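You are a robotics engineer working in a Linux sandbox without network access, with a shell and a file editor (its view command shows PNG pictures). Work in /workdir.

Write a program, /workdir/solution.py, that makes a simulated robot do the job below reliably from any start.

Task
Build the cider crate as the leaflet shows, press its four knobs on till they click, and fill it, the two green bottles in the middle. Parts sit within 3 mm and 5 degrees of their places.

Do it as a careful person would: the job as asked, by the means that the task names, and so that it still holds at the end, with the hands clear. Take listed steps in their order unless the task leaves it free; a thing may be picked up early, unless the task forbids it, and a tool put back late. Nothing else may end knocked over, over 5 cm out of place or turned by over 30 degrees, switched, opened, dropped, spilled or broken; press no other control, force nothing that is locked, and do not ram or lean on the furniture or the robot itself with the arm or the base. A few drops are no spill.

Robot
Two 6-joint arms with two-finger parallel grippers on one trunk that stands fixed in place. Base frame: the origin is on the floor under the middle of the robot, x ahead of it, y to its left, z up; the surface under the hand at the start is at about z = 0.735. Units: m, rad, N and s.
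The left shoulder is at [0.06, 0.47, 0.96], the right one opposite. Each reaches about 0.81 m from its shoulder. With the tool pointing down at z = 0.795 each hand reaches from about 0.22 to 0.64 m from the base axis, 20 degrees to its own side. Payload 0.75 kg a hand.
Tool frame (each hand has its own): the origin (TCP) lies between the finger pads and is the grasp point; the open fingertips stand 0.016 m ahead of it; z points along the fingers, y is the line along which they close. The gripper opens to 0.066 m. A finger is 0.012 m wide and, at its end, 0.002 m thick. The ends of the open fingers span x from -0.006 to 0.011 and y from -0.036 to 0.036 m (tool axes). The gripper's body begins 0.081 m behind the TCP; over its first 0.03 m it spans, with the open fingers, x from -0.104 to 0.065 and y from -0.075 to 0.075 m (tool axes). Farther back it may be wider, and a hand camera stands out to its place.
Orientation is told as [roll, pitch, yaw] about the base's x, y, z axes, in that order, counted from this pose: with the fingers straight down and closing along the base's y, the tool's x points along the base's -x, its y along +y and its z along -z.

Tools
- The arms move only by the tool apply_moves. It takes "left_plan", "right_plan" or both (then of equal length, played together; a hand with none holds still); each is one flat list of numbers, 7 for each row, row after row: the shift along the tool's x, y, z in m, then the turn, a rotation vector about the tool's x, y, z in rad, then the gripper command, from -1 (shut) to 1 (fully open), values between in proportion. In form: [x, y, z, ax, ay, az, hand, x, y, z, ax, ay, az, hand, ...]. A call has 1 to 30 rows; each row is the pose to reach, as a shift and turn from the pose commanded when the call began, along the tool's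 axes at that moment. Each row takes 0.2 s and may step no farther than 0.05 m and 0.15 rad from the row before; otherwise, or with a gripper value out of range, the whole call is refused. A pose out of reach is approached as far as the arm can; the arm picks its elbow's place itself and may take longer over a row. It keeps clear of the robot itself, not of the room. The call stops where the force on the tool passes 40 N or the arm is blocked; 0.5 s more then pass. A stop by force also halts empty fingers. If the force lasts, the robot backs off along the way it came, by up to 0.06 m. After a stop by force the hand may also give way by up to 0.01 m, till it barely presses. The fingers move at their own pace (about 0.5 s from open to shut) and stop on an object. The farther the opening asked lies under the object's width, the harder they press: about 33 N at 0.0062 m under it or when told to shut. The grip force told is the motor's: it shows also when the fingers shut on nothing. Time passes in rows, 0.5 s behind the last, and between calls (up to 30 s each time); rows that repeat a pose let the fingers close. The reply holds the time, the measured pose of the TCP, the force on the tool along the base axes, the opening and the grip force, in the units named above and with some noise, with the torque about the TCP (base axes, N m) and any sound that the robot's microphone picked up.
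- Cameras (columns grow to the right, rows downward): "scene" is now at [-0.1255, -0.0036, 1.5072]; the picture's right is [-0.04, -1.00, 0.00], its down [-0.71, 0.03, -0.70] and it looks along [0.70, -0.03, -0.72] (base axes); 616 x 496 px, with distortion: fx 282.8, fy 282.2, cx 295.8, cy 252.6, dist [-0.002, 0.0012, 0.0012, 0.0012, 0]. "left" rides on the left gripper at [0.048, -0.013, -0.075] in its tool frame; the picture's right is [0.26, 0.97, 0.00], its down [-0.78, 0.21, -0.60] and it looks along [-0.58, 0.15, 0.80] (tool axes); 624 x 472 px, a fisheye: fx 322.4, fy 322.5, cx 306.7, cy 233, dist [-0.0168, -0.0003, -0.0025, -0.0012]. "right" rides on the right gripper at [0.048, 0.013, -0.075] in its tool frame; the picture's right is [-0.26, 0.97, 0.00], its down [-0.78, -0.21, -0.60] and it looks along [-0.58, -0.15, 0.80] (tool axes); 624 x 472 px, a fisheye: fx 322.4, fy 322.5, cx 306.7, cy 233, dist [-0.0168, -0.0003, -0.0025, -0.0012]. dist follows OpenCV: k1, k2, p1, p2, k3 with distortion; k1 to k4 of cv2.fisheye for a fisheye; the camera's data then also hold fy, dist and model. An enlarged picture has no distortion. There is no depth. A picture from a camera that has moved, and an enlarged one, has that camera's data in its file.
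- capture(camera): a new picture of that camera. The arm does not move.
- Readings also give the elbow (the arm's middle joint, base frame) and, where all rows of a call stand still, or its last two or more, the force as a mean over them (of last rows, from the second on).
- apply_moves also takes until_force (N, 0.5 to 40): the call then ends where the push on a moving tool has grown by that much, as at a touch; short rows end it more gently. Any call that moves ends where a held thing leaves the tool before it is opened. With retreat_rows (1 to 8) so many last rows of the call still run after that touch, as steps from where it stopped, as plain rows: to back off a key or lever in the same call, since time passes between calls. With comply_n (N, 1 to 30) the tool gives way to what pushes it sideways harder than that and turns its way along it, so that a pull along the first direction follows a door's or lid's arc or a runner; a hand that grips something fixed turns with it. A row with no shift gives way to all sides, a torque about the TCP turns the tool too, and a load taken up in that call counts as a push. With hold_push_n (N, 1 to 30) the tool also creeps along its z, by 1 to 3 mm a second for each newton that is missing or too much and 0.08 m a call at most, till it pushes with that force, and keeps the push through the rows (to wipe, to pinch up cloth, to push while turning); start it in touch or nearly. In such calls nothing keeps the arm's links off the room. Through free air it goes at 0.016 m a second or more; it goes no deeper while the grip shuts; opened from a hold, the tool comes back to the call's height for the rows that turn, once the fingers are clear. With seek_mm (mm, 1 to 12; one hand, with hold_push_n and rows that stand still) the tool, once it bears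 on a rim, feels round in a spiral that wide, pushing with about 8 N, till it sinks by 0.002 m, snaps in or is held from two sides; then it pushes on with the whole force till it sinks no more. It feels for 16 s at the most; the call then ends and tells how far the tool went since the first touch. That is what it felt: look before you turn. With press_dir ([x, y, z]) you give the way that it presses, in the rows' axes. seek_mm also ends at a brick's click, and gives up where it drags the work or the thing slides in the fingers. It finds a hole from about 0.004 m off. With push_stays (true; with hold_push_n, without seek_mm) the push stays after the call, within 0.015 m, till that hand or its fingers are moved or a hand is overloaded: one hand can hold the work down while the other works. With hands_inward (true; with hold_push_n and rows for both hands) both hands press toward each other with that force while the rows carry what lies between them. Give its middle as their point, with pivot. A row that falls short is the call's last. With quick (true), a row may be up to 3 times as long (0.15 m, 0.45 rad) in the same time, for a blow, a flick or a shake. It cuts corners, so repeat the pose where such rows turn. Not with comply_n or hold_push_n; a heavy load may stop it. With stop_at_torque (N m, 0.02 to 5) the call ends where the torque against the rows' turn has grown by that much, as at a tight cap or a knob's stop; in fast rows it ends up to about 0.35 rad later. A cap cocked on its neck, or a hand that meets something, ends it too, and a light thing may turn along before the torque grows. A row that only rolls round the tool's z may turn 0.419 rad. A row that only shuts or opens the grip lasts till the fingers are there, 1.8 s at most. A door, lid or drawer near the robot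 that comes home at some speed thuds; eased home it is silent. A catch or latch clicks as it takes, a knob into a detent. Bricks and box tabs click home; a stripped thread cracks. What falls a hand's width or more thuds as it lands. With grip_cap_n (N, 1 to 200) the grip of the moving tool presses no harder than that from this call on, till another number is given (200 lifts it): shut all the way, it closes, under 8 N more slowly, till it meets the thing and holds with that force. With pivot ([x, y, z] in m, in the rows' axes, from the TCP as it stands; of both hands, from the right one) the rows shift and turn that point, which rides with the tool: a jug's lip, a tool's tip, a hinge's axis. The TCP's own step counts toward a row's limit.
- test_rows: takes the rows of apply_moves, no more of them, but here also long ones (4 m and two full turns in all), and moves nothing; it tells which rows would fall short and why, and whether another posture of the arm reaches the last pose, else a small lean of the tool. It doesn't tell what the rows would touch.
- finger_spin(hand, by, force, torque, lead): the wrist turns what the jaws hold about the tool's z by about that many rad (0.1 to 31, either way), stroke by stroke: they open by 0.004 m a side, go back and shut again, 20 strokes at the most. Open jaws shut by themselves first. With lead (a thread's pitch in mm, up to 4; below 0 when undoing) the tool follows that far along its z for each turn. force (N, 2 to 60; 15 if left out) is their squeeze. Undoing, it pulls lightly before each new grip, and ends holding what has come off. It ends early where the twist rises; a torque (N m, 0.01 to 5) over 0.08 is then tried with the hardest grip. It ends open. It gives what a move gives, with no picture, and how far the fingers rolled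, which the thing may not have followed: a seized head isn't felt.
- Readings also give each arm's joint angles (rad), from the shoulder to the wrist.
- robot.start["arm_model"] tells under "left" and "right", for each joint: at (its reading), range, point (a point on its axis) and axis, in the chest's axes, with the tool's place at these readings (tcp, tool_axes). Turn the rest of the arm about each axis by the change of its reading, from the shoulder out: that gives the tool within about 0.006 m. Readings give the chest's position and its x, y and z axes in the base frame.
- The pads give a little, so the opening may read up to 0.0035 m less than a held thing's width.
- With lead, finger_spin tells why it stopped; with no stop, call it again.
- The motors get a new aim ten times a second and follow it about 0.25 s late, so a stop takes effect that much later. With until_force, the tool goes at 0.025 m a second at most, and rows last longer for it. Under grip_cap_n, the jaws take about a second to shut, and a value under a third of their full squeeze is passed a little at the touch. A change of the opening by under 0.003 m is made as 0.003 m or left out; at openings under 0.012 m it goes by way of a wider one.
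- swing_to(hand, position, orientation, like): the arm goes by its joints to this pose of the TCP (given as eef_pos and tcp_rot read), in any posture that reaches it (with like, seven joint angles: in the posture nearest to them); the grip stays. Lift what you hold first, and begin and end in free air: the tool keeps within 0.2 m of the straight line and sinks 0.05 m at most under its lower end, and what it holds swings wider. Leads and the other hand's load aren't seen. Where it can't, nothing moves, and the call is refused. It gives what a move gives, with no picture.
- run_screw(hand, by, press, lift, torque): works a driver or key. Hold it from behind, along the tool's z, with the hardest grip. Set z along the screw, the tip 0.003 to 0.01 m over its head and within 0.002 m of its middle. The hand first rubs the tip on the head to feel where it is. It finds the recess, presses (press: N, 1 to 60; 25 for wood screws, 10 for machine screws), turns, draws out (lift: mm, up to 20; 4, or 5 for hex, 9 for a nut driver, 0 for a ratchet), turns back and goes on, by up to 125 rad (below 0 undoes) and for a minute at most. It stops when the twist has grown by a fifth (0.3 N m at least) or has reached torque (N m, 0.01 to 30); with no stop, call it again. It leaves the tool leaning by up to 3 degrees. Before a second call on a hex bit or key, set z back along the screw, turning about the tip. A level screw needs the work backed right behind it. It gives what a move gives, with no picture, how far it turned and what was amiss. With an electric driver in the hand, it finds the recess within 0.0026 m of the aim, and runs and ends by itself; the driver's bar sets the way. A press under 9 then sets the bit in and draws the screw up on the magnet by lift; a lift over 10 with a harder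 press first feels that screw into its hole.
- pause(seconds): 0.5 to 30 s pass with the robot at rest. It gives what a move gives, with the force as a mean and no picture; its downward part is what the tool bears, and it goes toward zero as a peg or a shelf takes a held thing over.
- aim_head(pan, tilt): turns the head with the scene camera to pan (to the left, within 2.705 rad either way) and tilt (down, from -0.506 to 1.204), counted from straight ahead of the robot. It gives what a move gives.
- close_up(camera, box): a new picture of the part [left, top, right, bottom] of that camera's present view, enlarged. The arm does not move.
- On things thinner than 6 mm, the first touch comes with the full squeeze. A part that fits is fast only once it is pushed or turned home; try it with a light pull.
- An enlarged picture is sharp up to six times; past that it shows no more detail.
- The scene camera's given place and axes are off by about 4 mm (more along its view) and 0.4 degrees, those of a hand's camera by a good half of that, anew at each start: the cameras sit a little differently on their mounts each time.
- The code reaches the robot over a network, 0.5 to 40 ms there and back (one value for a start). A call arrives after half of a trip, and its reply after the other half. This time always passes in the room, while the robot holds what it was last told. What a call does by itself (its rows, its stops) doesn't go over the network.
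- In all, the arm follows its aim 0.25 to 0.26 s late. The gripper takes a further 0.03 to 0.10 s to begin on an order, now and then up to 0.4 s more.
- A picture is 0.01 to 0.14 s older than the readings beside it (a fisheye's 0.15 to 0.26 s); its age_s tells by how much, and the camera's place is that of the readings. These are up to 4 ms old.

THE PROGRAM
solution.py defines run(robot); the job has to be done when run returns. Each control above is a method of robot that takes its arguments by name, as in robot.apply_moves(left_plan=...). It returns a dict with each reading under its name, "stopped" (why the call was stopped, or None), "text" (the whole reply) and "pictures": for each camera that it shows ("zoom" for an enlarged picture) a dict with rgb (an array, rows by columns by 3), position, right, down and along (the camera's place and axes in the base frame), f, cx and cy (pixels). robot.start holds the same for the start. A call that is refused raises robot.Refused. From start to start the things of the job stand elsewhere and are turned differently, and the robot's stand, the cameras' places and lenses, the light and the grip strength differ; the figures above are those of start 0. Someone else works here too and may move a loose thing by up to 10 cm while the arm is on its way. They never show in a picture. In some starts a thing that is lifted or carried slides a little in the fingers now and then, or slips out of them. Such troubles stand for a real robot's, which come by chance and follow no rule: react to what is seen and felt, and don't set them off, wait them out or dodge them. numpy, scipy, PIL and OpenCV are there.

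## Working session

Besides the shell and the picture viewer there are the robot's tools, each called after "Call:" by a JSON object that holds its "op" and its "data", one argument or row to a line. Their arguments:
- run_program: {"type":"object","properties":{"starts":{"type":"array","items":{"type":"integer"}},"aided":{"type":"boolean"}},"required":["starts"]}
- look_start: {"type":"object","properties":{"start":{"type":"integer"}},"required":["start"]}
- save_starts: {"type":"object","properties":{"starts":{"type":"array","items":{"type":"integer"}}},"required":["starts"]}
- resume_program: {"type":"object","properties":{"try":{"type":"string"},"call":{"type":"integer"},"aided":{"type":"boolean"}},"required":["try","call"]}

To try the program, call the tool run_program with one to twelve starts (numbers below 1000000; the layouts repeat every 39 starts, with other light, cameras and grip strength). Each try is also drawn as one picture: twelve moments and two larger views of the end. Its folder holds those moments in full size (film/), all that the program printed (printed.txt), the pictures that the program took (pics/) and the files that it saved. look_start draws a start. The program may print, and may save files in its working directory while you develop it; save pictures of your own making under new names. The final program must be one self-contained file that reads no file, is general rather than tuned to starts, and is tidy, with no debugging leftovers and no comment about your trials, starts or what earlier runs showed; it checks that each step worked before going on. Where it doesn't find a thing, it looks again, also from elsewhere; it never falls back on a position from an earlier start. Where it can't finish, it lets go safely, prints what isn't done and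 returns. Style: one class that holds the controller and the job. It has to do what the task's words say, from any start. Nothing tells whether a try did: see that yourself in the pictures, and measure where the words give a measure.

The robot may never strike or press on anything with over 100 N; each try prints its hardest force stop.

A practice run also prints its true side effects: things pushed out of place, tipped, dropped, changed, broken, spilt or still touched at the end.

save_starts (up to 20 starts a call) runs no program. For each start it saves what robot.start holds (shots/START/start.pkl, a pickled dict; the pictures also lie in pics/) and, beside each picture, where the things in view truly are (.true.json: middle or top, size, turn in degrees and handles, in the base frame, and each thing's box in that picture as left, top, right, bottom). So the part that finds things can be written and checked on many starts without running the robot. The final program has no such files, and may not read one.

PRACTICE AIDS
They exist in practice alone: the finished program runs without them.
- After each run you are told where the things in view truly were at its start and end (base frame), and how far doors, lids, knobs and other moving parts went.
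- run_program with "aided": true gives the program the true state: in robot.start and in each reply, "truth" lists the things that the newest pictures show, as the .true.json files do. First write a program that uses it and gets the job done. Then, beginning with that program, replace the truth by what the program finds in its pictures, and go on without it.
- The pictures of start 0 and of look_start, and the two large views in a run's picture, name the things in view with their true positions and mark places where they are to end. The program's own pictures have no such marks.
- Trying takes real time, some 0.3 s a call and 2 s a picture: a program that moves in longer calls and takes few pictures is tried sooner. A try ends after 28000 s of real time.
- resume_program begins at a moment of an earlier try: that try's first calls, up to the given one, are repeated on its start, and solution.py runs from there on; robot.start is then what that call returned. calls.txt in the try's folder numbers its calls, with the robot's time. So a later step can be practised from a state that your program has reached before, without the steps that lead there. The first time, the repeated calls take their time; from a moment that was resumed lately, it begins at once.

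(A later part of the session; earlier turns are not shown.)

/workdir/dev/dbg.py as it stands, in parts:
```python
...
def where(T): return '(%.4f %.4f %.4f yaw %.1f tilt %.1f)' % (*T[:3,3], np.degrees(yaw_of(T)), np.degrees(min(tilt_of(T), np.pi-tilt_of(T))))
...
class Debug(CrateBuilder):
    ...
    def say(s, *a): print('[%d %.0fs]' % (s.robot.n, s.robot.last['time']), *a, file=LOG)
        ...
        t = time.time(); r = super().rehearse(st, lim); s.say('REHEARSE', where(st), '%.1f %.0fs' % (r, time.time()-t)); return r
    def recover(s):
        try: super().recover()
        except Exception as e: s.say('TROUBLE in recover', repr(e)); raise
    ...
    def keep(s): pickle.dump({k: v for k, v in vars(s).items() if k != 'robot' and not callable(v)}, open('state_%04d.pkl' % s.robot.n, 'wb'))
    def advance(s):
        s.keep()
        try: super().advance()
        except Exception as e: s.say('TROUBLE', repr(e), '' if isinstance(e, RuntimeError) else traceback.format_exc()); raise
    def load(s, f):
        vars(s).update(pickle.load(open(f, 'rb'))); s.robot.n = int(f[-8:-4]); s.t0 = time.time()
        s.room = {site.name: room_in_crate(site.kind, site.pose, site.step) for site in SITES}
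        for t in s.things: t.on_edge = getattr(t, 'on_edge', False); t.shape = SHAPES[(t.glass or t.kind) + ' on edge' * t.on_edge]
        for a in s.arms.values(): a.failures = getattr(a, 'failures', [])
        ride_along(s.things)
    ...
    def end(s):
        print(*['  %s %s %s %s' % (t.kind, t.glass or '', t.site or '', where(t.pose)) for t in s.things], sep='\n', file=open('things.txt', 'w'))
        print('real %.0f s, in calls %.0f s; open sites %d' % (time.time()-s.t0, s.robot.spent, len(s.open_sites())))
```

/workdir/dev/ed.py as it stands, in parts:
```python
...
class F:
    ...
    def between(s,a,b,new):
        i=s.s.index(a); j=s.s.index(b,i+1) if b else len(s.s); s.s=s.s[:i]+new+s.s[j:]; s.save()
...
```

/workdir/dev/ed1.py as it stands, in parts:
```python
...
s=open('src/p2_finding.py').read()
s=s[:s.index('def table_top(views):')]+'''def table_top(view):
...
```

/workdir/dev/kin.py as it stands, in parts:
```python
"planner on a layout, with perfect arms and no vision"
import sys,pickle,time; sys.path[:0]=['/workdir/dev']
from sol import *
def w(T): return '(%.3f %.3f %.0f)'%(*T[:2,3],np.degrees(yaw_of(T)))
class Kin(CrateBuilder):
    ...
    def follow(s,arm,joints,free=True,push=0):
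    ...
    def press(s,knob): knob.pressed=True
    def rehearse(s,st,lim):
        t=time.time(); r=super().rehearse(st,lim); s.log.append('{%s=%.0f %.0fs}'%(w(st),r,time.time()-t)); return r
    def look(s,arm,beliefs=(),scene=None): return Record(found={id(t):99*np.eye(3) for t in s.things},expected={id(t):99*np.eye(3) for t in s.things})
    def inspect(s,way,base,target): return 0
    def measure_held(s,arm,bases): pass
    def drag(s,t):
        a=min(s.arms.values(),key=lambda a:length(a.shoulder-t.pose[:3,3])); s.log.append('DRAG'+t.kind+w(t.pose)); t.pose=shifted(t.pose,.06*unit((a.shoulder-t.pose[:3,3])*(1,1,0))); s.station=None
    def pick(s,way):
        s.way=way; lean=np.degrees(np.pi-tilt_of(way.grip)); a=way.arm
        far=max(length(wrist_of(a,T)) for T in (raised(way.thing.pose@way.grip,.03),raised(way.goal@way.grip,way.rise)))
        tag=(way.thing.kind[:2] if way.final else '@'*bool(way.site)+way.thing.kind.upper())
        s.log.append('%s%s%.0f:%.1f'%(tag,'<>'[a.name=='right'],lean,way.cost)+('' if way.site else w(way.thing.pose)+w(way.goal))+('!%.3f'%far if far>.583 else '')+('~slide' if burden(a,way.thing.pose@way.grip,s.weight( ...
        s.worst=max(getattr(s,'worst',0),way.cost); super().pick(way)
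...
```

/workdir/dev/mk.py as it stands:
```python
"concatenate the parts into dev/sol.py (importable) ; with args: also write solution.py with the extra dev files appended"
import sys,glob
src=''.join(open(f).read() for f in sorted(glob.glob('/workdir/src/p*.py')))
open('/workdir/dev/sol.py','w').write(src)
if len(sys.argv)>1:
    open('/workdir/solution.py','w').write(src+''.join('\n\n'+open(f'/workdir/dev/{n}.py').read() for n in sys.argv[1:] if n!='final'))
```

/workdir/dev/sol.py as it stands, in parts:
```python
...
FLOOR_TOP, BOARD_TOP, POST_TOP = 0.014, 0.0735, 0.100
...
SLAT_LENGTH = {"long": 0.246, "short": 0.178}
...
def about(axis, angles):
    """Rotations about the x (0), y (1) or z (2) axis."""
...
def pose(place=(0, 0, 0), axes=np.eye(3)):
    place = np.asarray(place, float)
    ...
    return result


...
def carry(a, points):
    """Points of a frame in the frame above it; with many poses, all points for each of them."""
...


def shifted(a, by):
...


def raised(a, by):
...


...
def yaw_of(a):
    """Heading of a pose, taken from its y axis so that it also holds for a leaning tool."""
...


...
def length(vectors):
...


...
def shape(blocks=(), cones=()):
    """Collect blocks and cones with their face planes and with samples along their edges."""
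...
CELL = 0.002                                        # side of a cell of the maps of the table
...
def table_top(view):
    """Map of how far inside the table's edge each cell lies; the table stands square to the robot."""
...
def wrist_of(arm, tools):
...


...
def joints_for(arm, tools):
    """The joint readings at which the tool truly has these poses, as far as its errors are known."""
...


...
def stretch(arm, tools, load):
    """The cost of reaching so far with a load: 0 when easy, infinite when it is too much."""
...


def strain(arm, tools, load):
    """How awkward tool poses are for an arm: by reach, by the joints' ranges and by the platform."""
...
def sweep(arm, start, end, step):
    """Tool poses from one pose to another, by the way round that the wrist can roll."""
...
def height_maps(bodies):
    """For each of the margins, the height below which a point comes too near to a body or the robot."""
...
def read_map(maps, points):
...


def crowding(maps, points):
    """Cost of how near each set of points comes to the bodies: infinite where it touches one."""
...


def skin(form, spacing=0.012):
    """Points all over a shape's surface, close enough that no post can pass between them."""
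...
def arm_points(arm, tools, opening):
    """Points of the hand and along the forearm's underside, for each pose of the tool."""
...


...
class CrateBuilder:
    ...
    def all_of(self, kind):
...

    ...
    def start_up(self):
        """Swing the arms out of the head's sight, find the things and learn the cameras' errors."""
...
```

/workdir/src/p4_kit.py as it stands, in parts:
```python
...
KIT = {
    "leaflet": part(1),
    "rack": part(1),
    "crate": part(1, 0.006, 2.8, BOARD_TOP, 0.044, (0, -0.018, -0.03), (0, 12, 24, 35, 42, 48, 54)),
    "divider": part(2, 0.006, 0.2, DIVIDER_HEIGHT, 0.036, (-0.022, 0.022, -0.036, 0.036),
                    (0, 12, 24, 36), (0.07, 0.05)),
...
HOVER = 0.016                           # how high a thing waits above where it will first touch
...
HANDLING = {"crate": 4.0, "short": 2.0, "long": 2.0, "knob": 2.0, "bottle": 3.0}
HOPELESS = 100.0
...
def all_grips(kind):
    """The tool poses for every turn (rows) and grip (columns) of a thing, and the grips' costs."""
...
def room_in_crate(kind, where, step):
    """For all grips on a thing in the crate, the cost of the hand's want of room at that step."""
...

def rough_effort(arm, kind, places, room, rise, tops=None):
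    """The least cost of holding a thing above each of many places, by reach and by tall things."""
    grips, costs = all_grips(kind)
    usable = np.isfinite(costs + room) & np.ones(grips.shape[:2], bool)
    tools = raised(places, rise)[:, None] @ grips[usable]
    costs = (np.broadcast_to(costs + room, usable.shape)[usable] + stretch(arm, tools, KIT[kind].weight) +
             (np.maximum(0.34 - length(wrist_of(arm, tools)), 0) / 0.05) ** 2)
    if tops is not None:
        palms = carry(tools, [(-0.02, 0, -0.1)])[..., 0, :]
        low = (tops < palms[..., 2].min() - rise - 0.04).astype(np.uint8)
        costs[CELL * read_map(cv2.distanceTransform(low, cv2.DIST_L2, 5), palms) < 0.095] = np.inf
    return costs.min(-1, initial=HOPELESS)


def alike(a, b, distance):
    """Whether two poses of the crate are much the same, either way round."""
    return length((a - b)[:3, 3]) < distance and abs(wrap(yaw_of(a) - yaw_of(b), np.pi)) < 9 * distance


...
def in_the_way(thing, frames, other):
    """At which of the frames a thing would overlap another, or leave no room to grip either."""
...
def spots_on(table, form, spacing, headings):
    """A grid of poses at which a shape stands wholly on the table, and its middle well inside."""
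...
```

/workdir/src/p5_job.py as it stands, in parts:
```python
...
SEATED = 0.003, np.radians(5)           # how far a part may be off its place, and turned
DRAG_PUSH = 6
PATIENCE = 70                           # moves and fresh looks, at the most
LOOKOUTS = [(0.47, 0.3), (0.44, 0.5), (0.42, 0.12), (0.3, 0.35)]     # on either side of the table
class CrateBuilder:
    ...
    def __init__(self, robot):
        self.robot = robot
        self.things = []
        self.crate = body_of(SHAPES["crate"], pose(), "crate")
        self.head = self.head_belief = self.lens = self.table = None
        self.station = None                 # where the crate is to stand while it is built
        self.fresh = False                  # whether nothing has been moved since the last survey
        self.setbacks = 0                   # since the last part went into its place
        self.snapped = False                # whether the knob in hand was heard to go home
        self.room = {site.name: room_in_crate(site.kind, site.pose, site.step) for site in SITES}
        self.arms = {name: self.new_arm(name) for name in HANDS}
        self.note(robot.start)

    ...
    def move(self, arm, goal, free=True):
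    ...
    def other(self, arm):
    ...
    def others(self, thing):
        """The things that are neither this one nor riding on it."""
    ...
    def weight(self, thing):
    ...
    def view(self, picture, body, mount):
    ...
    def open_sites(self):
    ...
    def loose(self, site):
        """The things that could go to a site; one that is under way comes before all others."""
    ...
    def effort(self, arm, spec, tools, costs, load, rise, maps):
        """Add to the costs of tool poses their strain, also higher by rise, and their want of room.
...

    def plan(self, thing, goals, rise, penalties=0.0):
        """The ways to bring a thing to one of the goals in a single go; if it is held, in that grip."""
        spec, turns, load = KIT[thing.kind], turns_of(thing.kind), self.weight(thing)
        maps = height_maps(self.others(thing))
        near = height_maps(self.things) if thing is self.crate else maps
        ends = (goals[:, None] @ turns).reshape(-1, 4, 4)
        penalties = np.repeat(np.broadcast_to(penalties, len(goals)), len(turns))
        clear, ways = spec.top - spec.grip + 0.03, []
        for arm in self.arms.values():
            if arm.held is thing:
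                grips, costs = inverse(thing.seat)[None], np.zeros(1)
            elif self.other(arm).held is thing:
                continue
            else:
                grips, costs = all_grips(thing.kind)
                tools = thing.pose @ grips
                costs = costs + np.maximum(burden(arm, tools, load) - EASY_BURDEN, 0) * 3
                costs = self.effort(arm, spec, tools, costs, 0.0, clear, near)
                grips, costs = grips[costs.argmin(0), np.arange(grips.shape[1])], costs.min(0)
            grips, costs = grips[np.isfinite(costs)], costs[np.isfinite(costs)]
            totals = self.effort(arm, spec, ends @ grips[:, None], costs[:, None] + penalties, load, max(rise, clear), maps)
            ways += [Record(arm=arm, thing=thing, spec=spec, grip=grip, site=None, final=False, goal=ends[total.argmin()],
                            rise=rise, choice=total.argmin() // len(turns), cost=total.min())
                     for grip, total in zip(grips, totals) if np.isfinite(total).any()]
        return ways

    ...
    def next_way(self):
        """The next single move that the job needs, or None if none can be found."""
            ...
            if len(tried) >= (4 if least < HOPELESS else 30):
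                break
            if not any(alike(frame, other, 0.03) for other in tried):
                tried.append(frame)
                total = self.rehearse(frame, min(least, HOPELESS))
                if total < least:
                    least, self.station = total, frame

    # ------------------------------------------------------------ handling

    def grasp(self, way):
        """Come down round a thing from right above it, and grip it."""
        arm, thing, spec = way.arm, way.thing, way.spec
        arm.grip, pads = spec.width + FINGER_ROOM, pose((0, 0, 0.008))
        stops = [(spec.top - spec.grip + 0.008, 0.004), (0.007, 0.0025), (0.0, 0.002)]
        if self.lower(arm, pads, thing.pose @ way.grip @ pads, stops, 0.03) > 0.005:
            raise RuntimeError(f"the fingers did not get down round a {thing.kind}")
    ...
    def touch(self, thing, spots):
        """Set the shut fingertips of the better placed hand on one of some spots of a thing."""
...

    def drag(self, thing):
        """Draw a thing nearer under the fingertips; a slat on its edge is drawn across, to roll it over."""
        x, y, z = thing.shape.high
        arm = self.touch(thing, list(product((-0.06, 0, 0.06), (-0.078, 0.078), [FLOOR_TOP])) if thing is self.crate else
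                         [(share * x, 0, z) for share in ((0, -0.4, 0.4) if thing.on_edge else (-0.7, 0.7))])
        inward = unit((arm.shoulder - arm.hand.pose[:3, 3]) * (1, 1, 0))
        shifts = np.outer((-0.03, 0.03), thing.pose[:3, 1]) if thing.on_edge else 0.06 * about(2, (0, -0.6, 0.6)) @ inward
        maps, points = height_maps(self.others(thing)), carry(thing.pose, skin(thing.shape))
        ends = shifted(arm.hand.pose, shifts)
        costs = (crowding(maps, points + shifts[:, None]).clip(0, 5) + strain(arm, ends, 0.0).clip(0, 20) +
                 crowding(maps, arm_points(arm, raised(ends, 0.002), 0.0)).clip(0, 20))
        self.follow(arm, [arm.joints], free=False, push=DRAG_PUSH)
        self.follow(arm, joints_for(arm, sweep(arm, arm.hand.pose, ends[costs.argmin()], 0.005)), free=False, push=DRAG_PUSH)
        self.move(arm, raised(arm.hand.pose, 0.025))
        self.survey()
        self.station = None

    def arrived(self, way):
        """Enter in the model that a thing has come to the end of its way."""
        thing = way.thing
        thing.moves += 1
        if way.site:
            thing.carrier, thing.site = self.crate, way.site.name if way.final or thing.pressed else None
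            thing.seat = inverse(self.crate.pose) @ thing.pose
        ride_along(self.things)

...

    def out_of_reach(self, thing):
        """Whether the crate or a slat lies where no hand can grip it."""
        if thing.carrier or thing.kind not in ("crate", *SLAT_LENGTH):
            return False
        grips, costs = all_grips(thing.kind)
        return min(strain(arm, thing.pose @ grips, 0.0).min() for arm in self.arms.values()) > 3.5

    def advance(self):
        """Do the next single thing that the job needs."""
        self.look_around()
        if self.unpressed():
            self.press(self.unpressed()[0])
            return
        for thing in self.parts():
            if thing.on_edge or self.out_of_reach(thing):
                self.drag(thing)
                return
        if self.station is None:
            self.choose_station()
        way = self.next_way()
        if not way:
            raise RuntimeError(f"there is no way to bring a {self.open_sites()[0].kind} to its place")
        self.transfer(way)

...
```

```bash
cd /workdir; export OMP_NUM_THREADS=1; cp -r src dev/src_bak_5; python - <<'E'
import sys; sys.path.insert(0,'/workdir/dev'); from ed import *
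f=F('src/p4_kit.py')
f.between('def rough_effort','def alike','''def rough_effort(arm, kind, places, room, rise, tops=None):
    """The cost of holding a thing above many places (rows) in each grip, by reach and by tall things."""
    grips, costs = all_grips(kind)
    usable = np.isfinite(costs + room) & np.ones(grips.shape[:2], bool)
    tools = raised(places, rise)[:, None] @ grips[usable]
    costs = (np.broadcast_to(costs + room, usable.shape)[usable] + stretch(arm, tools, KIT[kind].weight) +
             (np.maximum(0.34 - length(wrist_of(arm, tools)), 0) / 0.05) ** 2)
    if tops is not None:
        palms = carry(tools, [(-0.02, 0, -0.1)])[..., 0, :]
        low = (tops < palms[..., 2].min(initial=np.inf) - rise - 0.04).astype(np.uint8)
        costs[CELL * read_map(cv2.distanceTransform(low, cv2.DIST_L2, 5), palms) < 0.095] = np.inf
    result = np.full((len(places), *usable.shape), np.inf)
    result[:, usable] = costs
    return result.min(1)


''')
f=F('src/p5_job.py')
f.rep('''        self.station = None                 # where the crate is to stand while it is built
''','''        self.station = None                 # where the crate is to stand while it is built
        self.passing = False                # whether it stands there only for the dividers
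''')
f.between('    def rehearse(','    # ------------------------------------------------------------ handling','''    def must_move_on(self):
        return self.station is None or self.passing and self.open_sites()[0].step > 0

    def rehearse(self, station, passing, limit):
        """What the rest of the job costs with the crate at a station, played through in a copy of the model."""
        model, total = copy(self), 0.0
        model.things, model.crate, model.arms = deepcopy((self.things, self.crate, self.arms))
        model.station, model.passing, model.setbacks = station, passing, 0
        while model.open_sites():
            if model.must_move_on():
                return total + model.choose_station(8)
            way = total < limit and model.next_way()
            if not way:
                return total + HOPELESS * len(model.open_sites())
            total += way.cost + (way.thing is model.crate) * model.crate_handling()
            way.arm.held, way.thing.carrier, way.thing.pose = None, None, way.goal
            model.arrived(way)
        return total

    def crate_handling(self):
        return HANDLING["crate"] * (self.weight(self.crate) / KIT["crate"].weight) ** 3

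    def rough_costs(self, frames):
        """A quick guess at the cost of the rest of the job for each crate pose, the first being its own.

        The first row is for staying there to the end, the second for moving on after the dividers.
        """
        tops, arms = height_maps(self.others(self.crate))[0], self.arms.values()
        room = room_in_crate("crate", pose(), self.open_sites()[0].step)
        holding = np.array([rough_effort(arm, "crate", frames, room, 0.06, tops) for arm in arms])
        taking = np.array([strain(arm, self.crate.pose @ all_grips("crate")[0], 0.0).min(0) for arm in arms])
        placing = self.crate_handling() + sum(in_the_way(self.crate, frames, other) * 1.5 *
                                              HANDLING.get(other.kind, HOPELESS) for other in self.others(self.crate))
        going = (holding + taking[:, None]).min((0, 2)) + placing + 2 * length((frames - frames[0])[:, :2, 3])
        going[0] = HOPELESS * bool(self.crate.carrier)
        holding, early, late = holding.min(2), going, np.zeros(len(frames))
        late[1:] = np.where(holding.min(0) + placing < HOPELESS, 0, np.inf)[1:]
        for site in self.open_sites():
            stock = np.reshape([thing.pose for thing in self.loose(site)], (-1, 4, 4))
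            costs = late if site.step else early
            hopeful = costs < HOPELESS
            costs[hopeful] += np.min([
                rough_effort(arm, site.kind, frames[hopeful] @ site.pose, self.room[site.name],
                             site.entries[0] + HOVER, tops).min(1).clip(0, HOPELESS) +
                np.mean(rough_effort(arm, site.kind, stock, 0.0, 0.0).min(1) > 4) * 1.5 * HANDLING.get(site.kind, HOPELESS)
                for arm in arms], 0)
        onward = (holding + (holding + placing + late).min(1, keepdims=True)).min(0)
        return early + np.array([late, onward + (np.inf if self.open_sites()[0].step else HANDLING["crate"])])

    def choose_station(self, patience):
        """Rehearse the job at the most promising places for the crate, settle on the best, and tell its cost."""
        frames = np.concatenate([self.crate.pose[None], spots_on(self.table, self.crate.shape, 0.018, 12)])
        tried, least, costs = ([], []), np.inf, self.rough_costs(frames)
        for passing, number in zip(*np.unravel_index(np.argsort(costs, axis=None), costs.shape)):
            if sum(map(len, tried)) >= (4 if least < HOPELESS else patience):
                break
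            if not any(alike(frames[number], other, 0.03) for other in tried[passing]):
                tried[passing].append(frames[number])
                total = self.rehearse(frames[number], passing, min(least, HOPELESS))
                if total < least:
                    least, self.station, self.passing = total, frames[number], passing
        return least

''')
f.rep('''        if self.station is None:
            self.choose_station()''','''        if self.must_move_on():
            self.choose_station(30)''')
f.between('    def drag(self, thing):','    def arrived(','''    def drag(self, thing):
        """Draw a thing under the fingertips to where it can be gripped; a slat on its edge rolls over."""
        x, y, z = thing.shape.high
        arm = self.touch(thing, list(product((-0.06, 0, 0.06), (-0.078, 0.078), [FLOOR_TOP])) if thing is self.crate else
                         [(share * x, 0, z) for share in ((0, -0.4, 0.4) if thing.on_edge else (-0.7, 0, 0.7))])
        headings = yaw_of(thing.pose) + np.pi * (np.array((0.5, 1.5)) if thing.on_edge else np.arange(0, 2, 0.25))
        shifts = np.concatenate([reach * about(2, headings)[:, :, 0] for reach in (0.025, 0.055)])
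        maps, places, ends = height_maps(self.others(thing)), shifted(thing.pose, shifts), shifted(arm.hand.pose, shifts)
        swept = np.concatenate([carry(shifted(thing.pose, shifts * share), skin(thing.shape)) for share in (0.5, 1)], 1)
        costs = (self.grip_costs(thing, places, maps).clip(0, 8) + crowding(maps, swept).clip(0, 6) +
                 20 * (read_map(self.table, swept).min(1) < 0.002) + strain(arm, ends, 0.0).clip(0, 20) +
                 crowding(maps, arm_points(arm, raised(ends, 0.002), 0.0)).clip(0, 20) +
                 20 * length(places[:, :2, 3] - (0.42, 0.7 * arm.shoulder[1])))
        self.follow(arm, [arm.joints], free=False, push=DRAG_PUSH)
        self.follow(arm, joints_for(arm, sweep(arm, arm.hand.pose, ends[costs.argmin()], 0.005)), free=False, push=DRAG_PUSH)
        thing.pose = places[costs.argmin()]
        self.move(arm, raised(arm.hand.pose, 0.025))
        self.survey()
        self.station = None

''')
f.between('    def out_of_reach(','    def advance(','''    def out_of_reach(self, thing):
        """Whether the crate or a slat lies where no hand can grip it."""
        return (not thing.carrier and thing.kind in ("crate", *SLAT_LENGTH) and
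                self.grip_costs(thing, thing.pose[None], height_maps([]))[0] > 6)

''')
f.rep('''    def plan(self, thing, goals''','''    def grip_costs(self, thing, places, maps):
        """How hard it is for the better placed hand to grip a thing at each of some places."""
        grips, costs = all_grips(thing.kind)
        return np.array([min(self.effort(arm, KIT[thing.kind], place @ grips, costs, 0.0, 0.04, maps).min()
                             for arm in self.arms.values()) for place in places])

    def plan(self, thing, goals''')
f=F('dev/kin.py')
f.between("    def drag(s,t):","    def pick(","""    def drag(s,t): p=t.pose; super().drag(t); s.log.append('DRAG'+t.kind+w(p)+w(t.pose))
    def survey(s): pass
""")
f.between("    def rehearse(","    def look(","""    def rehearse(s,st,p,lim):
        t=time.time(); r=super().rehearse(st,p,lim); s.log.append('{%s%s=%.0f %.0fs}'%('P'*int(p),w(st),r,time.time()-t)); return r
""")
f=F('dev/dbg.py')
f.between("    def rehearse(","    def recover(","""    def rehearse(s, st, p, lim):
        t = time.time(); r = super().rehearse(st, p, lim); s.say('REHEARSE', 'passing' * int(p), where(st), '%.1f %.0fs' % (r, time.time()-t)); return r
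""")
E
python dev/mk.py; (python dev/kin.py 34 8 10 > v/k1.txt & python dev/kin.py 37 31 > v/k2.txt; wait); cat v/k1.txt v/k2.txt | sed -E 's/\{(P?)[^}]*=([0-9]+) [0-9]+s\}/\1\2/g; s/ +/ /g' | cut -c1-900
```

```text
34 85s 36 worst 12.3 1721 1800 1800 1800 1119 1800 1800 1800 P1140 1720 68 1739 1831 P88 1720 1116 1720 1800 1131 1800 1800 1800 P1145 1722 70 1740 1831 P91 LONG<0:4.1(0.385 0.090 -95)(0.490 0.600 -30) LONG<10:4.8(0.444 0.054 -92)(0.590 0.650 -30) CRATE<35:4.3(0.613 0.122 -1)(0.492 0.056 -30) di>36:1.2 di>36:1.4 1720 161 1739 1831 1527 1835 1835 1835 1835 1835 1831 1835 1835 1835 1830 1835 1835 1835 1835 1835 1835 1835 1835 1835 1835 1835 1835 1835 1835 1835 CRATE<24:1.7(0.492 0.056 -30)(0.438 0.110 -90) sh<10:0.9 sh<0:3.9!0.586 lo<0:0.1 lo<20:0.9 sh<10:0.5 sh<30:2.1 lo<0:0.3 lo<20:0.4 @KNOB>12:2.7 kn<12:0.7 @KNOB>12:2.7 kn<12:0.7 kn>34:0.9 kn>42:1.3 @BOTTLE>38:4.0 bo<10:0.1 @BOTTLE>38:4.0 bo<10:0.1 @BOTTLE>38:4.2 bo<20:0.2 BOTTLE>45:5.7(0.663 -0.318 0)(0.565 -0.350 -60) @BOTTLE>52:12.3~slide bo<10:0.1 @BOTTLE>38:4.4 bo<30:0.5 bo>52:6.7~slide
8 17s 30 worst 4.0 DRAGlong(0.246 0.076 -87)(0.265 0.059 -87) 2000 2005 2005 42 LONG<0:4.0(0.301 0.134 -86)(0.465 0.600 60) LONG<0:3.7(0.265 0.059 -87)(0.365 0.650 30) CRATE<0:0.7(0.447 0.097 -96)(0.366 0.092 -0) di>24:0.7 di>36:1.2 sh<0:1.3 sh<0:1.3 lo<0:0.1 lo<0:0.3 sh<0:0.5 sh<10:0.5 lo<0:0.1 lo<10:0.6 kn<42:2.3 kn>34:1.6 kn>34:1.0 kn>0:0.4 @BOTTLE>30:3.5 bo<10:0.0 @BOTTLE>30:3.4 bo<0:0.0 bo>52:3.5 bo>45:3.1 bo>38:0.7 bo>45:3.6~slide
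10 19s 29 worst 6.6 50 2007 2007 2007 LONG<0:3.4(0.355 0.024 -96)(0.590 0.500 60) LONG>0:3.5(0.297 0.023 -88)(0.390 -0.500 180) SHORT>30:4.8(0.418 0.052 -86)(0.590 -0.500 -150) CRATE<42:6.6(0.550 0.018 -90)(0.330 0.020 -90)~slide di>12:0.5 di>24:0.9 sh<10:0.9 sh>10:1.6 lo<0:0.1 lo<10:0.4 sh<0:0.5 SHORT<0:4.8(0.443 0.486 -13)(0.590 0.500 60) sh<40:2.5 lo>0:0.0 lo<10:0.6 kn>42:2.1 kn>24:1.0 kn>0:0.5 kn>42:1.9 bo>52:2.2 bo>38:0.7 bo>20:0.3 bo>52:6.1~slide bo>10:0.0 bo>30:0.4
37 60s 29 worst 9.2 1819 1818 1815 1728 1819 1818 2000 1822 1836 1832 1821 1822 1832 1735 2003 2003 1832 2000 1823 2013 1832 2000 1825 1735 1740 1825 2000 1825 1823 2009 LONG>0:3.9(0.359 -0.032 -69)(0.440 -0.525 -120) KNOB>0:4.2(0.329 -0.190 0)(0.590 -0.575 165) LONG>20:4.4(0.456 -0.023 -91)(0.565 -0.675 180) CRATE>42:9.2(0.600 -0.059 86)(0.384 -0.034 90)!0.585~slide di>12:0.5 di>12:0.6 sh<10:0.9 DEAD short 1700 30 33 1708 CRATE>24:1.0(0.384 -0.034 90)(0.420 -0.034 -0) sh<0:2.1 lo>0:0.1 lo<10:0.5 sh<0:0.5 sh<40:3.8 lo>0:0.0 lo<10:0.0 kn>42:1.6 kn>24:0.8 kn>12:0.5 kn>0:0.5 bo>52:2.2 bo>30:0.4 bo>30:0.4 bo>20:0.2 bo>45:2.0 bo>52:6.3~slide
31 24s 30 worst 7.8 DRAGlong(0.251 0.272 -91)(0.268 0.254 -91) 1720 43 1716 1717 LONG>0:3.4(0.295 -0.049 -82)(0.490 -0.550 90) LONG>10:3.7(0.363 0.017 -91)(0.390 -0.625 90) CRATE>35:2.9(0.515 -0.029 78)(0.330 -0.034 90) di>12:0.6 di>0:0.6 sh<10:0.9 SHORT<40:7.8(0.567 0.144 -179)(0.515 -0.100 120) sh>0:3.2 lo>0:0.1 lo>10:0.3 sh<0:0.5 SHORT<30:5.4(0.499 0.199 -179)(0.515 0.025 90) sh>40:2.2 lo<0:0.0 lo<30:1.3 kn>34:1.3 kn>12:0.9 kn>12:0.8 kn>12:1.1 bo>30:0.4 bo>20:0.2 bo>10:0.1 bo>0:0.0 bo>0:0.0 bo>38:1.4
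```

```bash
cd /workdir; export OMP_NUM_THREADS=1; cat > dev/x10.py <<'E'
def run(robot):
    b=Debug(robot)
    try:
        b.start_up(); b.keep()
        for t in (min(b.all_of('long'),key=lambda t:t.pose[0,3]), max(b.all_of('short'),key=lambda t:t.pose[0,3]), b.crate):
            try: b.drag(t)
            except RuntimeError as e: b.say('TROUBLE',e); b.recover()
    except Exception: print(traceback.format_exc()[-700:])
    finally: b.end()
E
python dev/mk.py dbg x10
```

```text
(no output)
```

Call:
{"op": "run_program", "data": {
  "starts": [8,31],
  "aided": true
}}

```text
start 8: the program ran to its end; ended at 106 s after 61 calls; force stops 0; side effects: none; picture: runs/033_start8/film.png
truly, at the start (base frame, m): crate floor middle [0.45, 0.094, 0.785], turned -96.0 degrees; short slat middle [0.514, 0.304, 0.744], turned 178.0 degrees; long slat middle [0.288, 0.423, 0.744], turned -86.0 degrees; short slat middle [0.514, 0.359, 0.744], turned 2.0 degrees; long slat middle [0.354, 0.431, 0.744], turned -96.0 degrees; short slat middle [0.521, 0.442, 0.744], turned -14.0 degrees; long slat middle [0.305, 0.131, 0.744], turned -86.0 degrees; short slat middle [0.617, 0.557, 0.744], turned 32.0 degrees; long slat middle [0.25, 0.073, 0.744], turned -87.0 degrees; cross divider middle [0.34, -0.08, 0.773], turned 0.0 degrees; cross divider middle [0.34, -0.13, 0.773], turned 0.0 degrees; stubby cider bottle middle [0.539, -0.093, 0.82], turned -100.0 degrees; stubby apple juice bottle middle [0.48, -0.202, 0.82], turned -97.0 degrees; stubby cider bottle middle [0.481, -0.339, 0.82], turned -135.0 degrees; stubby cider bottle middle [0.65, -0.185, 0.82], turned -10.0 degrees; stubby apple juice bottle middle [0.57, -0.195, 0.82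], turned -90.0 degrees
truly, at the end (base frame, m): crate floor middle [0.45, 0.142, 0.785], turned -100.0 degrees; short slat middle [0.514, 0.304, 0.744], turned 178.0 degrees; long slat middle [0.288, 0.423, 0.744], turned -86.0 degrees; short slat middle [0.514, 0.359, 0.744], turned 2.0 degrees; long slat middle [0.354, 0.431, 0.744], turned -96.0 degrees; short slat middle [0.521, 0.442, 0.744], turned -14.0 degrees; long slat middle [0.305, 0.131, 0.744], turned -86.0 degrees; short slat middle [0.566, 0.529, 0.744], turned 32.0 degrees; long slat middle [0.261, 0.06, 0.744], turned -86.0 degrees; cross divider middle [0.34, -0.08, 0.773], turned 0.0 degrees; cross divider middle [0.34, -0.13, 0.773], turned 0.0 degrees; stubby cider bottle middle [0.539, -0.093, 0.82], turned -100.0 degrees; stubby apple juice bottle middle [0.48, -0.202, 0.82], turned -97.0 degrees; stubby cider bottle middle [0.481, -0.339, 0.82], turned -135.0 degrees; stubby cider bottle middle [0.65, -0.185, 0.82], turned -10.0 degrees; stubby apple juice bottle middle [0.57, -0.195, 0.82], turned -90.0 degrees
real 104 s, in calls 90 s; open sites 20

start 31: the program ran to its end; ended at 105 s after 61 calls; force stops 0; side effects: none; picture: runs/033_start31/film.png
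truly, at the start (base frame, m): crate floor middle [0.514, -0.031, 0.785], turned -102.0 degrees; short slat middle [0.566, 0.142, 0.744], turned 1.0 degrees; long slat middle [0.25, 0.271, 0.744], turned 89.0 degrees; short slat middle [0.498, 0.197, 0.744], turned 0.0 degrees; long slat middle [0.339, 0.294, 0.744], turned 109.0 degrees; short slat middle [0.509, 0.258, 0.744], turned -13.0 degrees; long slat middle [0.294, -0.05, 0.744], turned -82.0 degrees; short slat middle [0.547, 0.364, 0.744], turned -162.0 degrees; long slat middle [0.362, 0.016, 0.744], turned -91.0 degrees; cross divider middle [0.34, -0.23, 0.773], turned 0.0 degrees; cross divider middle [0.34, -0.28, 0.773], turned 0.0 degrees; stubby cider bottle middle [0.491, -0.269, 0.82], turned -93.0 degrees; stubby apple juice bottle middle [0.474, -0.348, 0.82], turned -83.0 degrees; stubby cider bottle middle [0.404, -0.447, 0.82], turned -113.0 degrees; stubby cider bottle middle [0.663, -0.348, 0.82], turned -138.0 degrees; stubby apple juice bottle middle [0.57, -0.302, 0.82], turned -88.0 degrees
truly, at the end (base frame, m): crate floor middle [0.502, -0.063, 0.785], turned -98.0 degrees; short slat middle [0.549, 0.157, 0.744], turned 1.0 degrees; long slat middle [0.286, 0.234, 0.744], turned 89.0 degrees; short slat middle [0.498, 0.197, 0.744], turned 0.0 degrees; long slat middle [0.339, 0.294, 0.744], turned 109.0 degrees; short slat middle [0.509, 0.258, 0.744], turned -13.0 degrees; long slat middle [0.294, -0.05, 0.744], turned -82.0 degrees; short slat middle [0.547, 0.364, 0.744], turned -162.0 degrees; long slat middle [0.362, 0.016, 0.744], turned -91.0 degrees; cross divider middle [0.34, -0.23, 0.773], turned 0.0 degrees; cross divider middle [0.34, -0.28, 0.773], turned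 0.0 degrees; stubby cider bottle middle [0.491, -0.269, 0.82], turned -93.0 degrees; stubby apple juice bottle middle [0.474, -0.348, 0.82], turned -83.0 degrees; stubby cider bottle middle [0.404, -0.447, 0.82], turned -113.0 degrees; stubby cider bottle middle [0.663, -0.348, 0.82], turned -138.0 degrees; stubby apple juice bottle middle [0.57, -0.302, 0.82], turned -88.0 degrees
real 112 s, in calls 96 s; open sites 20
```

```bash
cd /workdir; for s in 8 31; do dev/lg 033_start$s 10 70 'rows|look| lower|  long|crate \[|short \[|long \[' 170; done; grep -c . runs/028_start76/calls.txt; dev/lg 028_start76 395 440 'rows|ROWS|lower' 200; ls runs/028_start76/state*
```

```text
[15 30s] DRAG long False (0.2495 0.0777 -86.5)
[23 44s] r 1 ROWS z 34.2 miss [0. -0.2 -0.3] [0.8 1.1 -0.] F [0.2 -0.2 10.9] open 0.0 push 6
[24 46s] r 5 ROWS z 34.2 miss [-7.6 2.9 -0.3] [1.4 3. 3.9] F [3.7 13. 2.] open 0.0 push 6
[30 56s] SURVEY head [-0. -2.4 4.8 -1.8 -5.3 5.8] new [('rack', '(0.3401 -0.1005 -179.8)')] gone [('rack', '(0.3401 -0.1005 -179.8)')] moved [('long', [-6.8, 3.6])] missi
[30 56s] DRAGGED False (0.2607 0.0644 -86.3) True
[30 56s] DRAG short False (0.6151 0.5641 -148.0)
[39 69s] l 1 ROWS z 33.1 miss [0. 0.1 -0.3] [-2. -0.8 2.2] F [1.7 0.7 10.5] open 0.0 push 6
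[40 72s] l 12 ROWS z 33.2 miss [-2.4 1.9 -0.2] [2.2 5.3 5.4] F [12.4 1.3 1.8] open 0.0 push 6
[46 80s] SURVEY head [-0. -2.4 4.8 -1.8 -5.3 5.8] new [('rack', '(0.3401 -0.1005 -179.8)')] gone [('rack', '(0.3401 -0.1005 -179.8)')] moved [('short', [-3.7, 1.4])] miss
[46 80s] DRAGGED False (0.5642 0.5357 -147.8) True
[46 80s] DRAG crate False (0.4500 0.0992 0.7351 84.0)
[54 94s] l 1 ROWS z 29.2 miss [0. 0.1 0.] [-3.8 3.3 3.] F [0.3 0.2 12.4] open 0.0 push 6
[55 97s] l 11 ROWS z 29.4 miss [-5.2 -1.8 0.2] [1.8 4.8 2.1] F [6.8 -9.1 0.6] open 0.0 push 6
[61 106s] SURVEY head [-0. -2.4 4.8 -1.8 -5.3 5.8] new [('rack', '(0.3401 -0.1005 -179.8)')] gone [('rack', '(0.3401 -0.1005 -179.8)')] moved [('crate', [-5.9, -6.4])] mi
[61 106s] DRAGGED False (0.4497 0.1471 0.7351 79.8) True
[15 30s] DRAG long False (0.2504 0.2727 -90.7)
[23 41s] l 1 ROWS z 34.1 miss [-0.5 0.3 -0.8] [1.1 1.9 2.1] F [1.4 0.1 7.3] open 0.0 push 6
[24 44s] l 12 ROWS z 34.1 miss [-1.7 2.4 -0.8] [7.7 8.3 1.1] F [-5.8 6.1 8.7] open 0.0 push 6
[30 53s] SURVEY head [-0.4 -4.1 -9.5 -0.3 2.3 -2.] new [('rack', '(0.3409 -0.2540 0.2)')] gone [('rack', '(0.3410 -0.2542 0.1)')] moved [('long', [-2.0, 2.8])] missing []
[30 53s] DRAGGED False (0.2862 0.2359 -90.8) True
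[30 53s] DRAG short False (0.5668 0.1440 -179.0)
[39 67s] l 1 ROWS z 33.3 miss [-0.1 -0. -0.2] [2.1 3. -0.] F [-9.5 5.6 10.3] open 0.0 push 6
[40 69s] l 5 ROWS z 33.7 miss [0.7 -1.8 0.2] [-3.7 1.7 -2.4] F [12.5 -8.8 -0.9] open 0.0 push 6
[46 78s] SURVEY head [-0.4 -4.1 -9.5 -0.3 2.3 -2.] new [('rack', '(0.3409 -0.2540 0.2)')] gone [('rack', '(0.3409 -0.2540 0.2)')] moved [] missing []
[46 78s] DRAGGED False (0.5495 0.1591 -179.4) True
[46 78s] DRAG crate False (0.5146 -0.0291 78.3)
[54 92s] r 1 ROWS z 29.8 miss [-0. 0. -0.1] [-1.8 -0.9 0.] F [-3.1 -2.1 10.4] open 0.0 push 6
[55 96s] r 12 ROWS z 29.8 miss [-3.2 2.5 -0.1] [3.2 -0.2 3.1] F [8.9 9.4 0.6] open 0.0 push 6
[61 105s] SURVEY head [-0.4 -4.1 -9.5 -0.3 2.3 -2.] new [('rack', '(0.3409 -0.2540 0.2)')] gone [('rack', '(0.3409 -0.2540 0.2)')] moved [('crate', [-1.0, 21.7])] missing
[61 105s] DRAGGED False (0.5022 -0.0614 82.6) True
616
[397 746s] look l hand [0.9 0.4 0.9] [-1.4 2.8 2.4] 24/31 0.76 all 2440/2881 REFUTED ['divider 60/132 0.32']
[397 746s] crate [1.7 0.6 0.] [-0. 0. -1.6] sd [0.2 0.2 0.] 617/742 0.57
[397 746s] short [1.8 0.7 -0.6] [-3.8 2.5 3.4] sd [1.1 0.6 1.3] 58/107 0.54
[397 746s] PLACED short True [-0.1 0.1 -0.6] tilt 0.3
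[397 746s] WAY right long (2, 0, -0.076) cost 0.1 lean 0 (0.4390 -0.5244 -120.2) (0.2568 -0.0163 0.7670 -90.1)
[402 761s] look r hand [-0.1 0.7 2.7] [-5.2 -3.8 -2.] 22/27 0.76 all 352/435 REFUTED ['bottle 15/40 0.32']
[402 761s] long [-0.2 0.7 0.] [0. -0. 1.7] sd [0.5 0.2 0.1] 115/116 0.99
 !! call 409 apply_moves STOPPED stopped in row 4 
[410 771s] TROUBLE RuntimeError('the right arm was stopped: stopped in row 4 
[417 779s] SURVEY head [0.5 -1.9 -8.7 -1.7 -4.5 5.2] new [] gone [] moved [('long', [5.6, -7.3]), ('bottle', [3.6, 2.7])] missing []
[417 779s] REHEARSE (0.3320 -0.0166 -90.0) 1302.0 1s
[417 779s] REHEARSE (0.3660 -0.0520 0.0) 1310.8 1s
[417 779s] REHEARSE (0.3660 -0.0160 0.0) 1310.9 1s
[417 779s] REHEARSE (0.3300 -0.0700 90.0) 1313.6 2s
[417 779s] REHEARSE (0.3660 -0.0160 90.0) 1311.7 1s
[417 779s] REHEARSE (0.3840 -0.0880 15.0) 1314.0 1s
[417 779s] REHEARSE (0.4020 -0.0160 150.0) 1312.6 1s
[417 779s] REHEARSE (0.3660 0.0200 0.0) 1310.9 1s
[417 779s] REHEARSE (0.3300 0.0200 90.0) 1311.2 1s
[417 779s] REHEARSE (0.3660 -0.0700 90.0) 1314.1 2s
[417 779s] REHEARSE (0.4020 -0.0160 60.0) 1311.4 1s
[417 779s] REHEARSE (0.3840 -0.0880 165.0) 1314.6 1s
[417 779s] REHEARSE (0.4020 -0.0340 30.0) 1314.3 1s
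[417 779s] REHEARSE (0.4020 -0.0700 90.0) 1701.3 2s
[417 779s] REHEARSE (0.4020 -0.0520 165.0) 1600.0 0s
[417 779s] REHEARSE (0.4020 0.0020 120.0) 1311.9 1s
[417 779s] REHEARSE (0.4020 0.0020 15.0) 1311.8 1s
[417 779s] REHEARSE (0.3660 0.0200 105.0) 1311.3 1s
[417 779s] REHEARSE (0.4020 -0.0160 90.0) 1312.4 1s
[417 779s] REHEARSE (0.4200 -0.0520 135.0) 1600.0 0s
[417 779s] REHEARSE (0.4380 -0.0340 60.0) 1312.9 1s
[417 779s] REHEARSE (0.4380 -0.0520 165.0) 1600.0 0s
[417 779s] REHEARSE (0.4560 -0.0880 150.0) 1600.0 0s
[417 779s] REHEARSE (0.4200 -0.1060 0.0) 1701.0 2s
[417 779s] REHEARSE (0.4020 0.0200 165.0) 1310.9 1s
[417 779s] REHEARSE (0.3840 -0.0340 120.0) 1603.1 0s
[417 779s] REHEARSE (0.4200 -0.0880 150.0) 1603.2 0s
[417 779s] REHEARSE (0.3840 0.0200 60.0) 1311.9 1s
[417 779s] REHEARSE (0.4200 -0.0700 15.0) 1603.5 0s
[417 779s] REHEARSE (0.4020 0.0380 15.0) 1311.2 1s
[417 779s] WAY right long (2, 0, -0.076) cost 0.1 lean 0 (0.4416 -0.5324 -112.0) (0.2560 -0.0166 0.7670 -90.0)
[420 813s] look r hand [0. 0.1 0.1] [-1.4 -0.5 1.2] 20/27 0.70 all 299/456
[420 813s] long [-0.7 8.9 0.] [0. -0. 11.7] sd [0.9 0.2 0.1] 56/121 0.38
[426 820s] TROUBLE RuntimeError('the fingers closed to 0.0169 m on a long') 
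[434 830s] SURVEY head [0.5 -1.9 -8.7 -1.7 -4.5 5.2] new [] gone [] moved [('long', [0.7, -8.3])] missing []
[434 830s] REHEARSE (0.3320 -0.0166 -90.0) 1302.0 1s
[434 830s] REHEARSE (0.3660 -0.0520 0.0) 1310.8 1s
[434 830s] REHEARSE (0.3660 -0.0160 0.0) 1310.9 1s
[434 830s] REHEARSE (0.3300 -0.0700 90.0) 1313.6 1s
[434 830s] REHEARSE (0.3660 -0.0160 90.0) 1311.7 1s
[434 830s] REHEARSE (0.3840 -0.0880 15.0) 1314.0 1s
[434 830s] REHEARSE (0.4020 -0.0160 150.0) 1312.6 1s
[434 830s] REHEARSE (0.3660 0.0200 0.0) 1310.9 1s
[434 830s] REHEARSE (0.3300 0.0200 90.0) 1311.2 1s
[434 830s] REHEARSE (0.3660 -0.0700 90.0) 1314.1 1s
[434 830s] REHEARSE (0.4020 -0.0160 60.0) 1311.4 1s
[434 830s] REHEARSE (0.3840 -0.0880 165.0) 1314.6 1s
[434 830s] REHEARSE (0.4020 -0.0340 30.0) 1314.3 1s
[434 830s] REHEARSE (0.4020 -0.0700 90.0) 1701.3 2s
[434 830s] REHEARSE (0.4020 -0.0520 165.0) 1600.0 0s
[434 830s] REHEARSE (0.4020 0.0020 120.0) 1311.9 1s
[434 830s] REHEARSE (0.4020 0.0020 15.0) 1311.8 1s
[434 830s] REHEARSE (0.3660 0.0200 105.0) 1311.3 1s
[434 830s] REHEARSE (0.4020 -0.0160 90.0) 1312.4 1s
[434 830s] REHEARSE (0.4200 -0.0520 135.0) 1600.0 0s
[434 830s] REHEARSE (0.4380 -0.0340 60.0) 1312.9 1s
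[434 830s] REHEARSE (0.4380 -0.0520 165.0) 1600.0 0s
[434 830s] REHEARSE (0.4560 -0.0880 150.0) 1600.0 0s
[434 830s] REHEARSE (0.4200 -0.1060 0.0) 1701.0 3s
[434 830s] REHEARSE (0.4020 0.0200 165.0) 1310.9 1s
[434 830s] REHEARSE (0.3840 -0.0340 120.0) 1603.1 0s
[434 830s] REHEARSE (0.4200 -0.0880 150.0) 1603.2 1s
[434 830s] REHEARSE (0.3840 0.0200 60.0) 1311.9 1s
[434 830s] REHEARSE (0.4200 -0.0700 15.0) 1603.5 0s
[434 830s] REHEARSE (0.4020 0.0380 15.0) 1311.2 1s
[434 830s] WAY right long (2, 0, -0.076) cost 0.2 lean 0 (0.5651 -0.5750 -149.9) (0.2560 -0.0166 0.7670 -90.0)
[437 865s] look r hand [0.6 -2.6 -0.2] [2.3 -3. 3.2] 15/27 0.44 all 160/208 REFUTED ['long 0/11 0.21']
[437 865s] long [-0.9 -2.5 0.] [-0. 0. 7.] sd [1. 0.5 0.1] 114/114 1.00
runs/028_start76/state_0015.pkl
runs/028_start76/state_0035.pkl
runs/028_start76/state_0057.pkl
runs/028_start76/state_0080.pkl
runs/028_start76/state_0118.pkl
runs/028_start76/state_0156.pkl
runs/028_start76/state_0194.pkl
runs/028_start76/state_0216.pkl
runs/028_start76/state_0229.pkl
runs/028_start76/state_0240.pkl
runs/028_start76/state_0251.pkl
runs/028_start76/state_0262.pkl
runs/028_start76/state_0289.pkl
runs/028_start76/state_0312.pkl
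runs/028_start76/state_0336.pkl
runs/028_start76/state_0343.pkl
runs/028_start76/state_0364.pkl
runs/028_start76/state_0397.pkl
runs/028_start76/state_0417.pkl
runs/028_start76/state_0434.pkl
runs/028_start76/state_0468.pkl
runs/028_start76/state_0479.pkl
runs/028_start76/state_0490.pkl
runs/028_start76/state_0505.pkl
runs/028_start76/state_0520.pkl
runs/028_start76/state_0552.pkl
runs/028_start76/state_0583.pkl
runs/028_start76/state_0591.pkl
runs/028_start76/state_0596.pkl
runs/028_start76/state_0601.pkl
runs/028_start76/state_0606.pkl
runs/028_start76/state_0611.pkl
runs/028_start76/state_0616.pkl
```

```bash
cd /workdir; export OMP_NUM_THREADS=1; python - <<'E'
import sys; sys.path.insert(0,'/workdir/dev'); from ed import *
f=F('src/p5_job.py')
f.rep("DRAG_PUSH = 6\n","DRAG_PUSH = 6                           # N; enough to take a thing along under the fingertips\n")
f=F('dev/dbg.py')
f.rep("r = super().rehearse(st, p, lim); s.say('REHEARSE', 'passing' * int(p), where(st), '%.1f %.0fs' % (r, time.time()-t)); return r","r = super().rehearse(st, p, lim); s.scores.append('%s%.0f' % ('P' * int(p), r)); return r\n    def choose_station(s, n):\n        s.scores = []; r = super().choose_station(n)\n        if n > 8: s.say('STATION', 'passing' * int(s.passing), where(s.station), '%.1f' % r, len(s.scores), ' '.join(s.scores[:6]))\n        return r")
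E
cat > dev/x10.py <<'E'
def run(robot):
    b=Debug(robot)
    try:
        b.load('/workdir/runs/028_start76/state_0417.pkl'); b.table=table_top(b.view(b.lens,b.head,pose())); b.survey()
        for _ in range(3):
            try: b.advance()
            except RuntimeError as e: b.recover()
    except Exception: print(traceback.format_exc()[-700:])
    finally: b.end()
E
python dev/mk.py dbg x10
```

```text
(no output)
```

Call:
{"op": "resume_program", "data": {
  "try": "028_start76",
  "call": 417,
  "aided": true
}}

```text
start 76: the program ran to its end; ended at 837 s after 43 calls; force stops 0; side effects: none; picture: runs/034_start76/film.png
truly, at the start (base frame, m): crate floor middle [0.596, -0.061, 0.785], turned 86.0 degrees; short slat middle [0.51, 0.157, 0.744], turned 3.0 degrees; long slat middle [0.337, 0.286, 0.744], turned -95.0 degrees; short slat middle [0.574, 0.215, 0.744], turned 0.0 degrees; long slat middle [0.392, 0.395, 0.744], turned -89.0 degrees; short slat middle [0.687, 0.265, 0.744], turned -4.0 degrees; long slat middle [0.355, -0.033, 0.744], turned -69.0 degrees; short slat middle [0.564, 0.398, 0.744], turned -130.0 degrees; long slat middle [0.452, -0.024, 0.744], turned -91.0 degrees; cross divider middle [0.39, -0.23, 0.773], turned 0.0 degrees; cross divider middle [0.39, -0.28, 0.773], turned 0.0 degrees; stubby cider bottle middle [0.55, -0.269, 0.82], turned -90.0 degrees; stubby apple juice bottle middle [0.539, -0.35, 0.82], turned 80.0 degrees; stubby cider bottle middle [0.434, -0.362, 0.82], turned 99.0 degrees; stubby cider bottle middle [0.742, -0.358, 0.82], turned -94.0 degrees; stubby apple juice bottle middle [0.647, -0.266, 0.82], turned -69.0 degrees
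truly, at the end (base frame, m): crate floor middle [0.332, -0.012, 0.785], turned -90.0 degrees; short slat middle [0.331, 0.098, 0.758], turned 1.0 degrees; long slat middle [0.337, 0.286, 0.744], turned -95.0 degrees; short slat middle [0.583, -0.156, 0.744], turned -61.0 degrees; long slat middle [0.392, 0.395, 0.744], turned -89.0 degrees; short slat middle [0.687, 0.265, 0.744], turned -4.0 degrees; long slat middle [0.43, -0.519, 0.746], turned -123.0 degrees; short slat middle [0.333, -0.123, 0.758], turned 0.0 degrees; long slat middle [0.567, -0.569, 0.744], turned -149.0 degrees; cross divider middle [0.332, 0.022, 0.779], turned 176.0 degrees; cross divider middle [0.332, -0.047, 0.779], turned 179.0 degrees; stubby cider bottle middle [0.293, -0.598, 0.82], turned -78.0 degrees; stubby apple juice bottle middle [0.539, -0.35, 0.82], turned 80.0 degrees; stubby cider bottle middle [0.434, -0.362, 0.82], turned 99.0 degrees; stubby cider bottle middle [0.742, -0.358, 0.82], turned -94.0 degrees; stubby apple juice bottle middle [0.567, -0.692, 0.82], turned -54.0 degrees
real 49 s, in calls 44 s; open sites 16
```

```bash
cd /workdir; dev/lg 034_start76 0 999 'rows|look| lower|  long|crate \[|short \[' 190 | sed -E "s/new \[\('rack.*moved/moved/"
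```

```text
[420 779s] SURVEY head [0.5 -1.9 -8.7 -1.7 -4.5 5.2] new [] gone [] moved [] missing []
[420 779s] DRAG long True (0.4403 -0.5299 -111.4)
[423 786s] long [-0.7 0.2 -0.] [-0. -0. 0.3] sd [0.2 0.1 0.] 253/254 0.99
[428 792s] r 1 ROWS z 39.9 miss [0.2 -0.2 -0.1] [-5. -0.5 5.1] F [-2.4 1.1 11.9] open 0.0 push 6
[429 794s] r 6 ROWS z 40.3 miss [1.9 -0.2 0.3] [-3.8 -5.2 -1.6] F [9.3 -3.8 -1.4] open 0.0 push 6
[434 800s] SURVEY head [0.5 -1.9 -8.7 -1.7 -4.5 5.2] new [] gone [] moved [('long', [8.5, -2.2])] missing []
[434 800s] DRAGGED True (0.4248 -0.5228 -117.8) True
[434 800s] DRAG long True (0.4248 -0.5228 -117.8)
[437 805s] long [-0.6 -0. -0.] [-0. -0. -2.] sd [0.2 0.1 0.] 224/226 0.96
[441 810s] r 1 ROWS z 39.3 miss [0.6 -0.1 0.] [-4.2 -2.9 0.1] F [-1.9 -0.1 13.2] open 0.0 push 6
[442 812s] r 5 ROWS z 39.1 miss [-1.4 2.1 -0.2] [-3.2 3.8 6.8] F [-10.9 4.5 13.5] open 0.0 push 6
[447 819s] SURVEY head [0.5 -1.9 -8.7 -1.7 -4.5 5.2] new [] gone [] moved [] missing []
[447 819s] DRAGGED True (0.4454 -0.5325 -117.6) True
[447 819s] DRAG long True (0.4454 -0.5325 -117.6)
[450 824s] long [-0.7 0. -0.] [-0. -0. 0.2] sd [0.2 0.1 0.] 246/249 0.97
[454 829s] r 1 ROWS z 39.8 miss [-0.3 0.1 -0.] [-2.8 4.2 2.7] F [-3.4 1.3 10.9] open 0.0 push 6
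[455 831s] r 5 ROWS z 39.9 miss [0.3 -0.9 0.1] [-4.5 0.6 -0.] F [9.9 -3.9 2.7] open 0.0 push 6
[460 837s] SURVEY head [0.5 -1.9 -8.7 -1.7 -4.5 5.2] new [] gone [] moved [('long', [5.6, -3.0])] missing []
[460 837s] DRAGGED True (0.4281 -0.5239 -123.5) True
```

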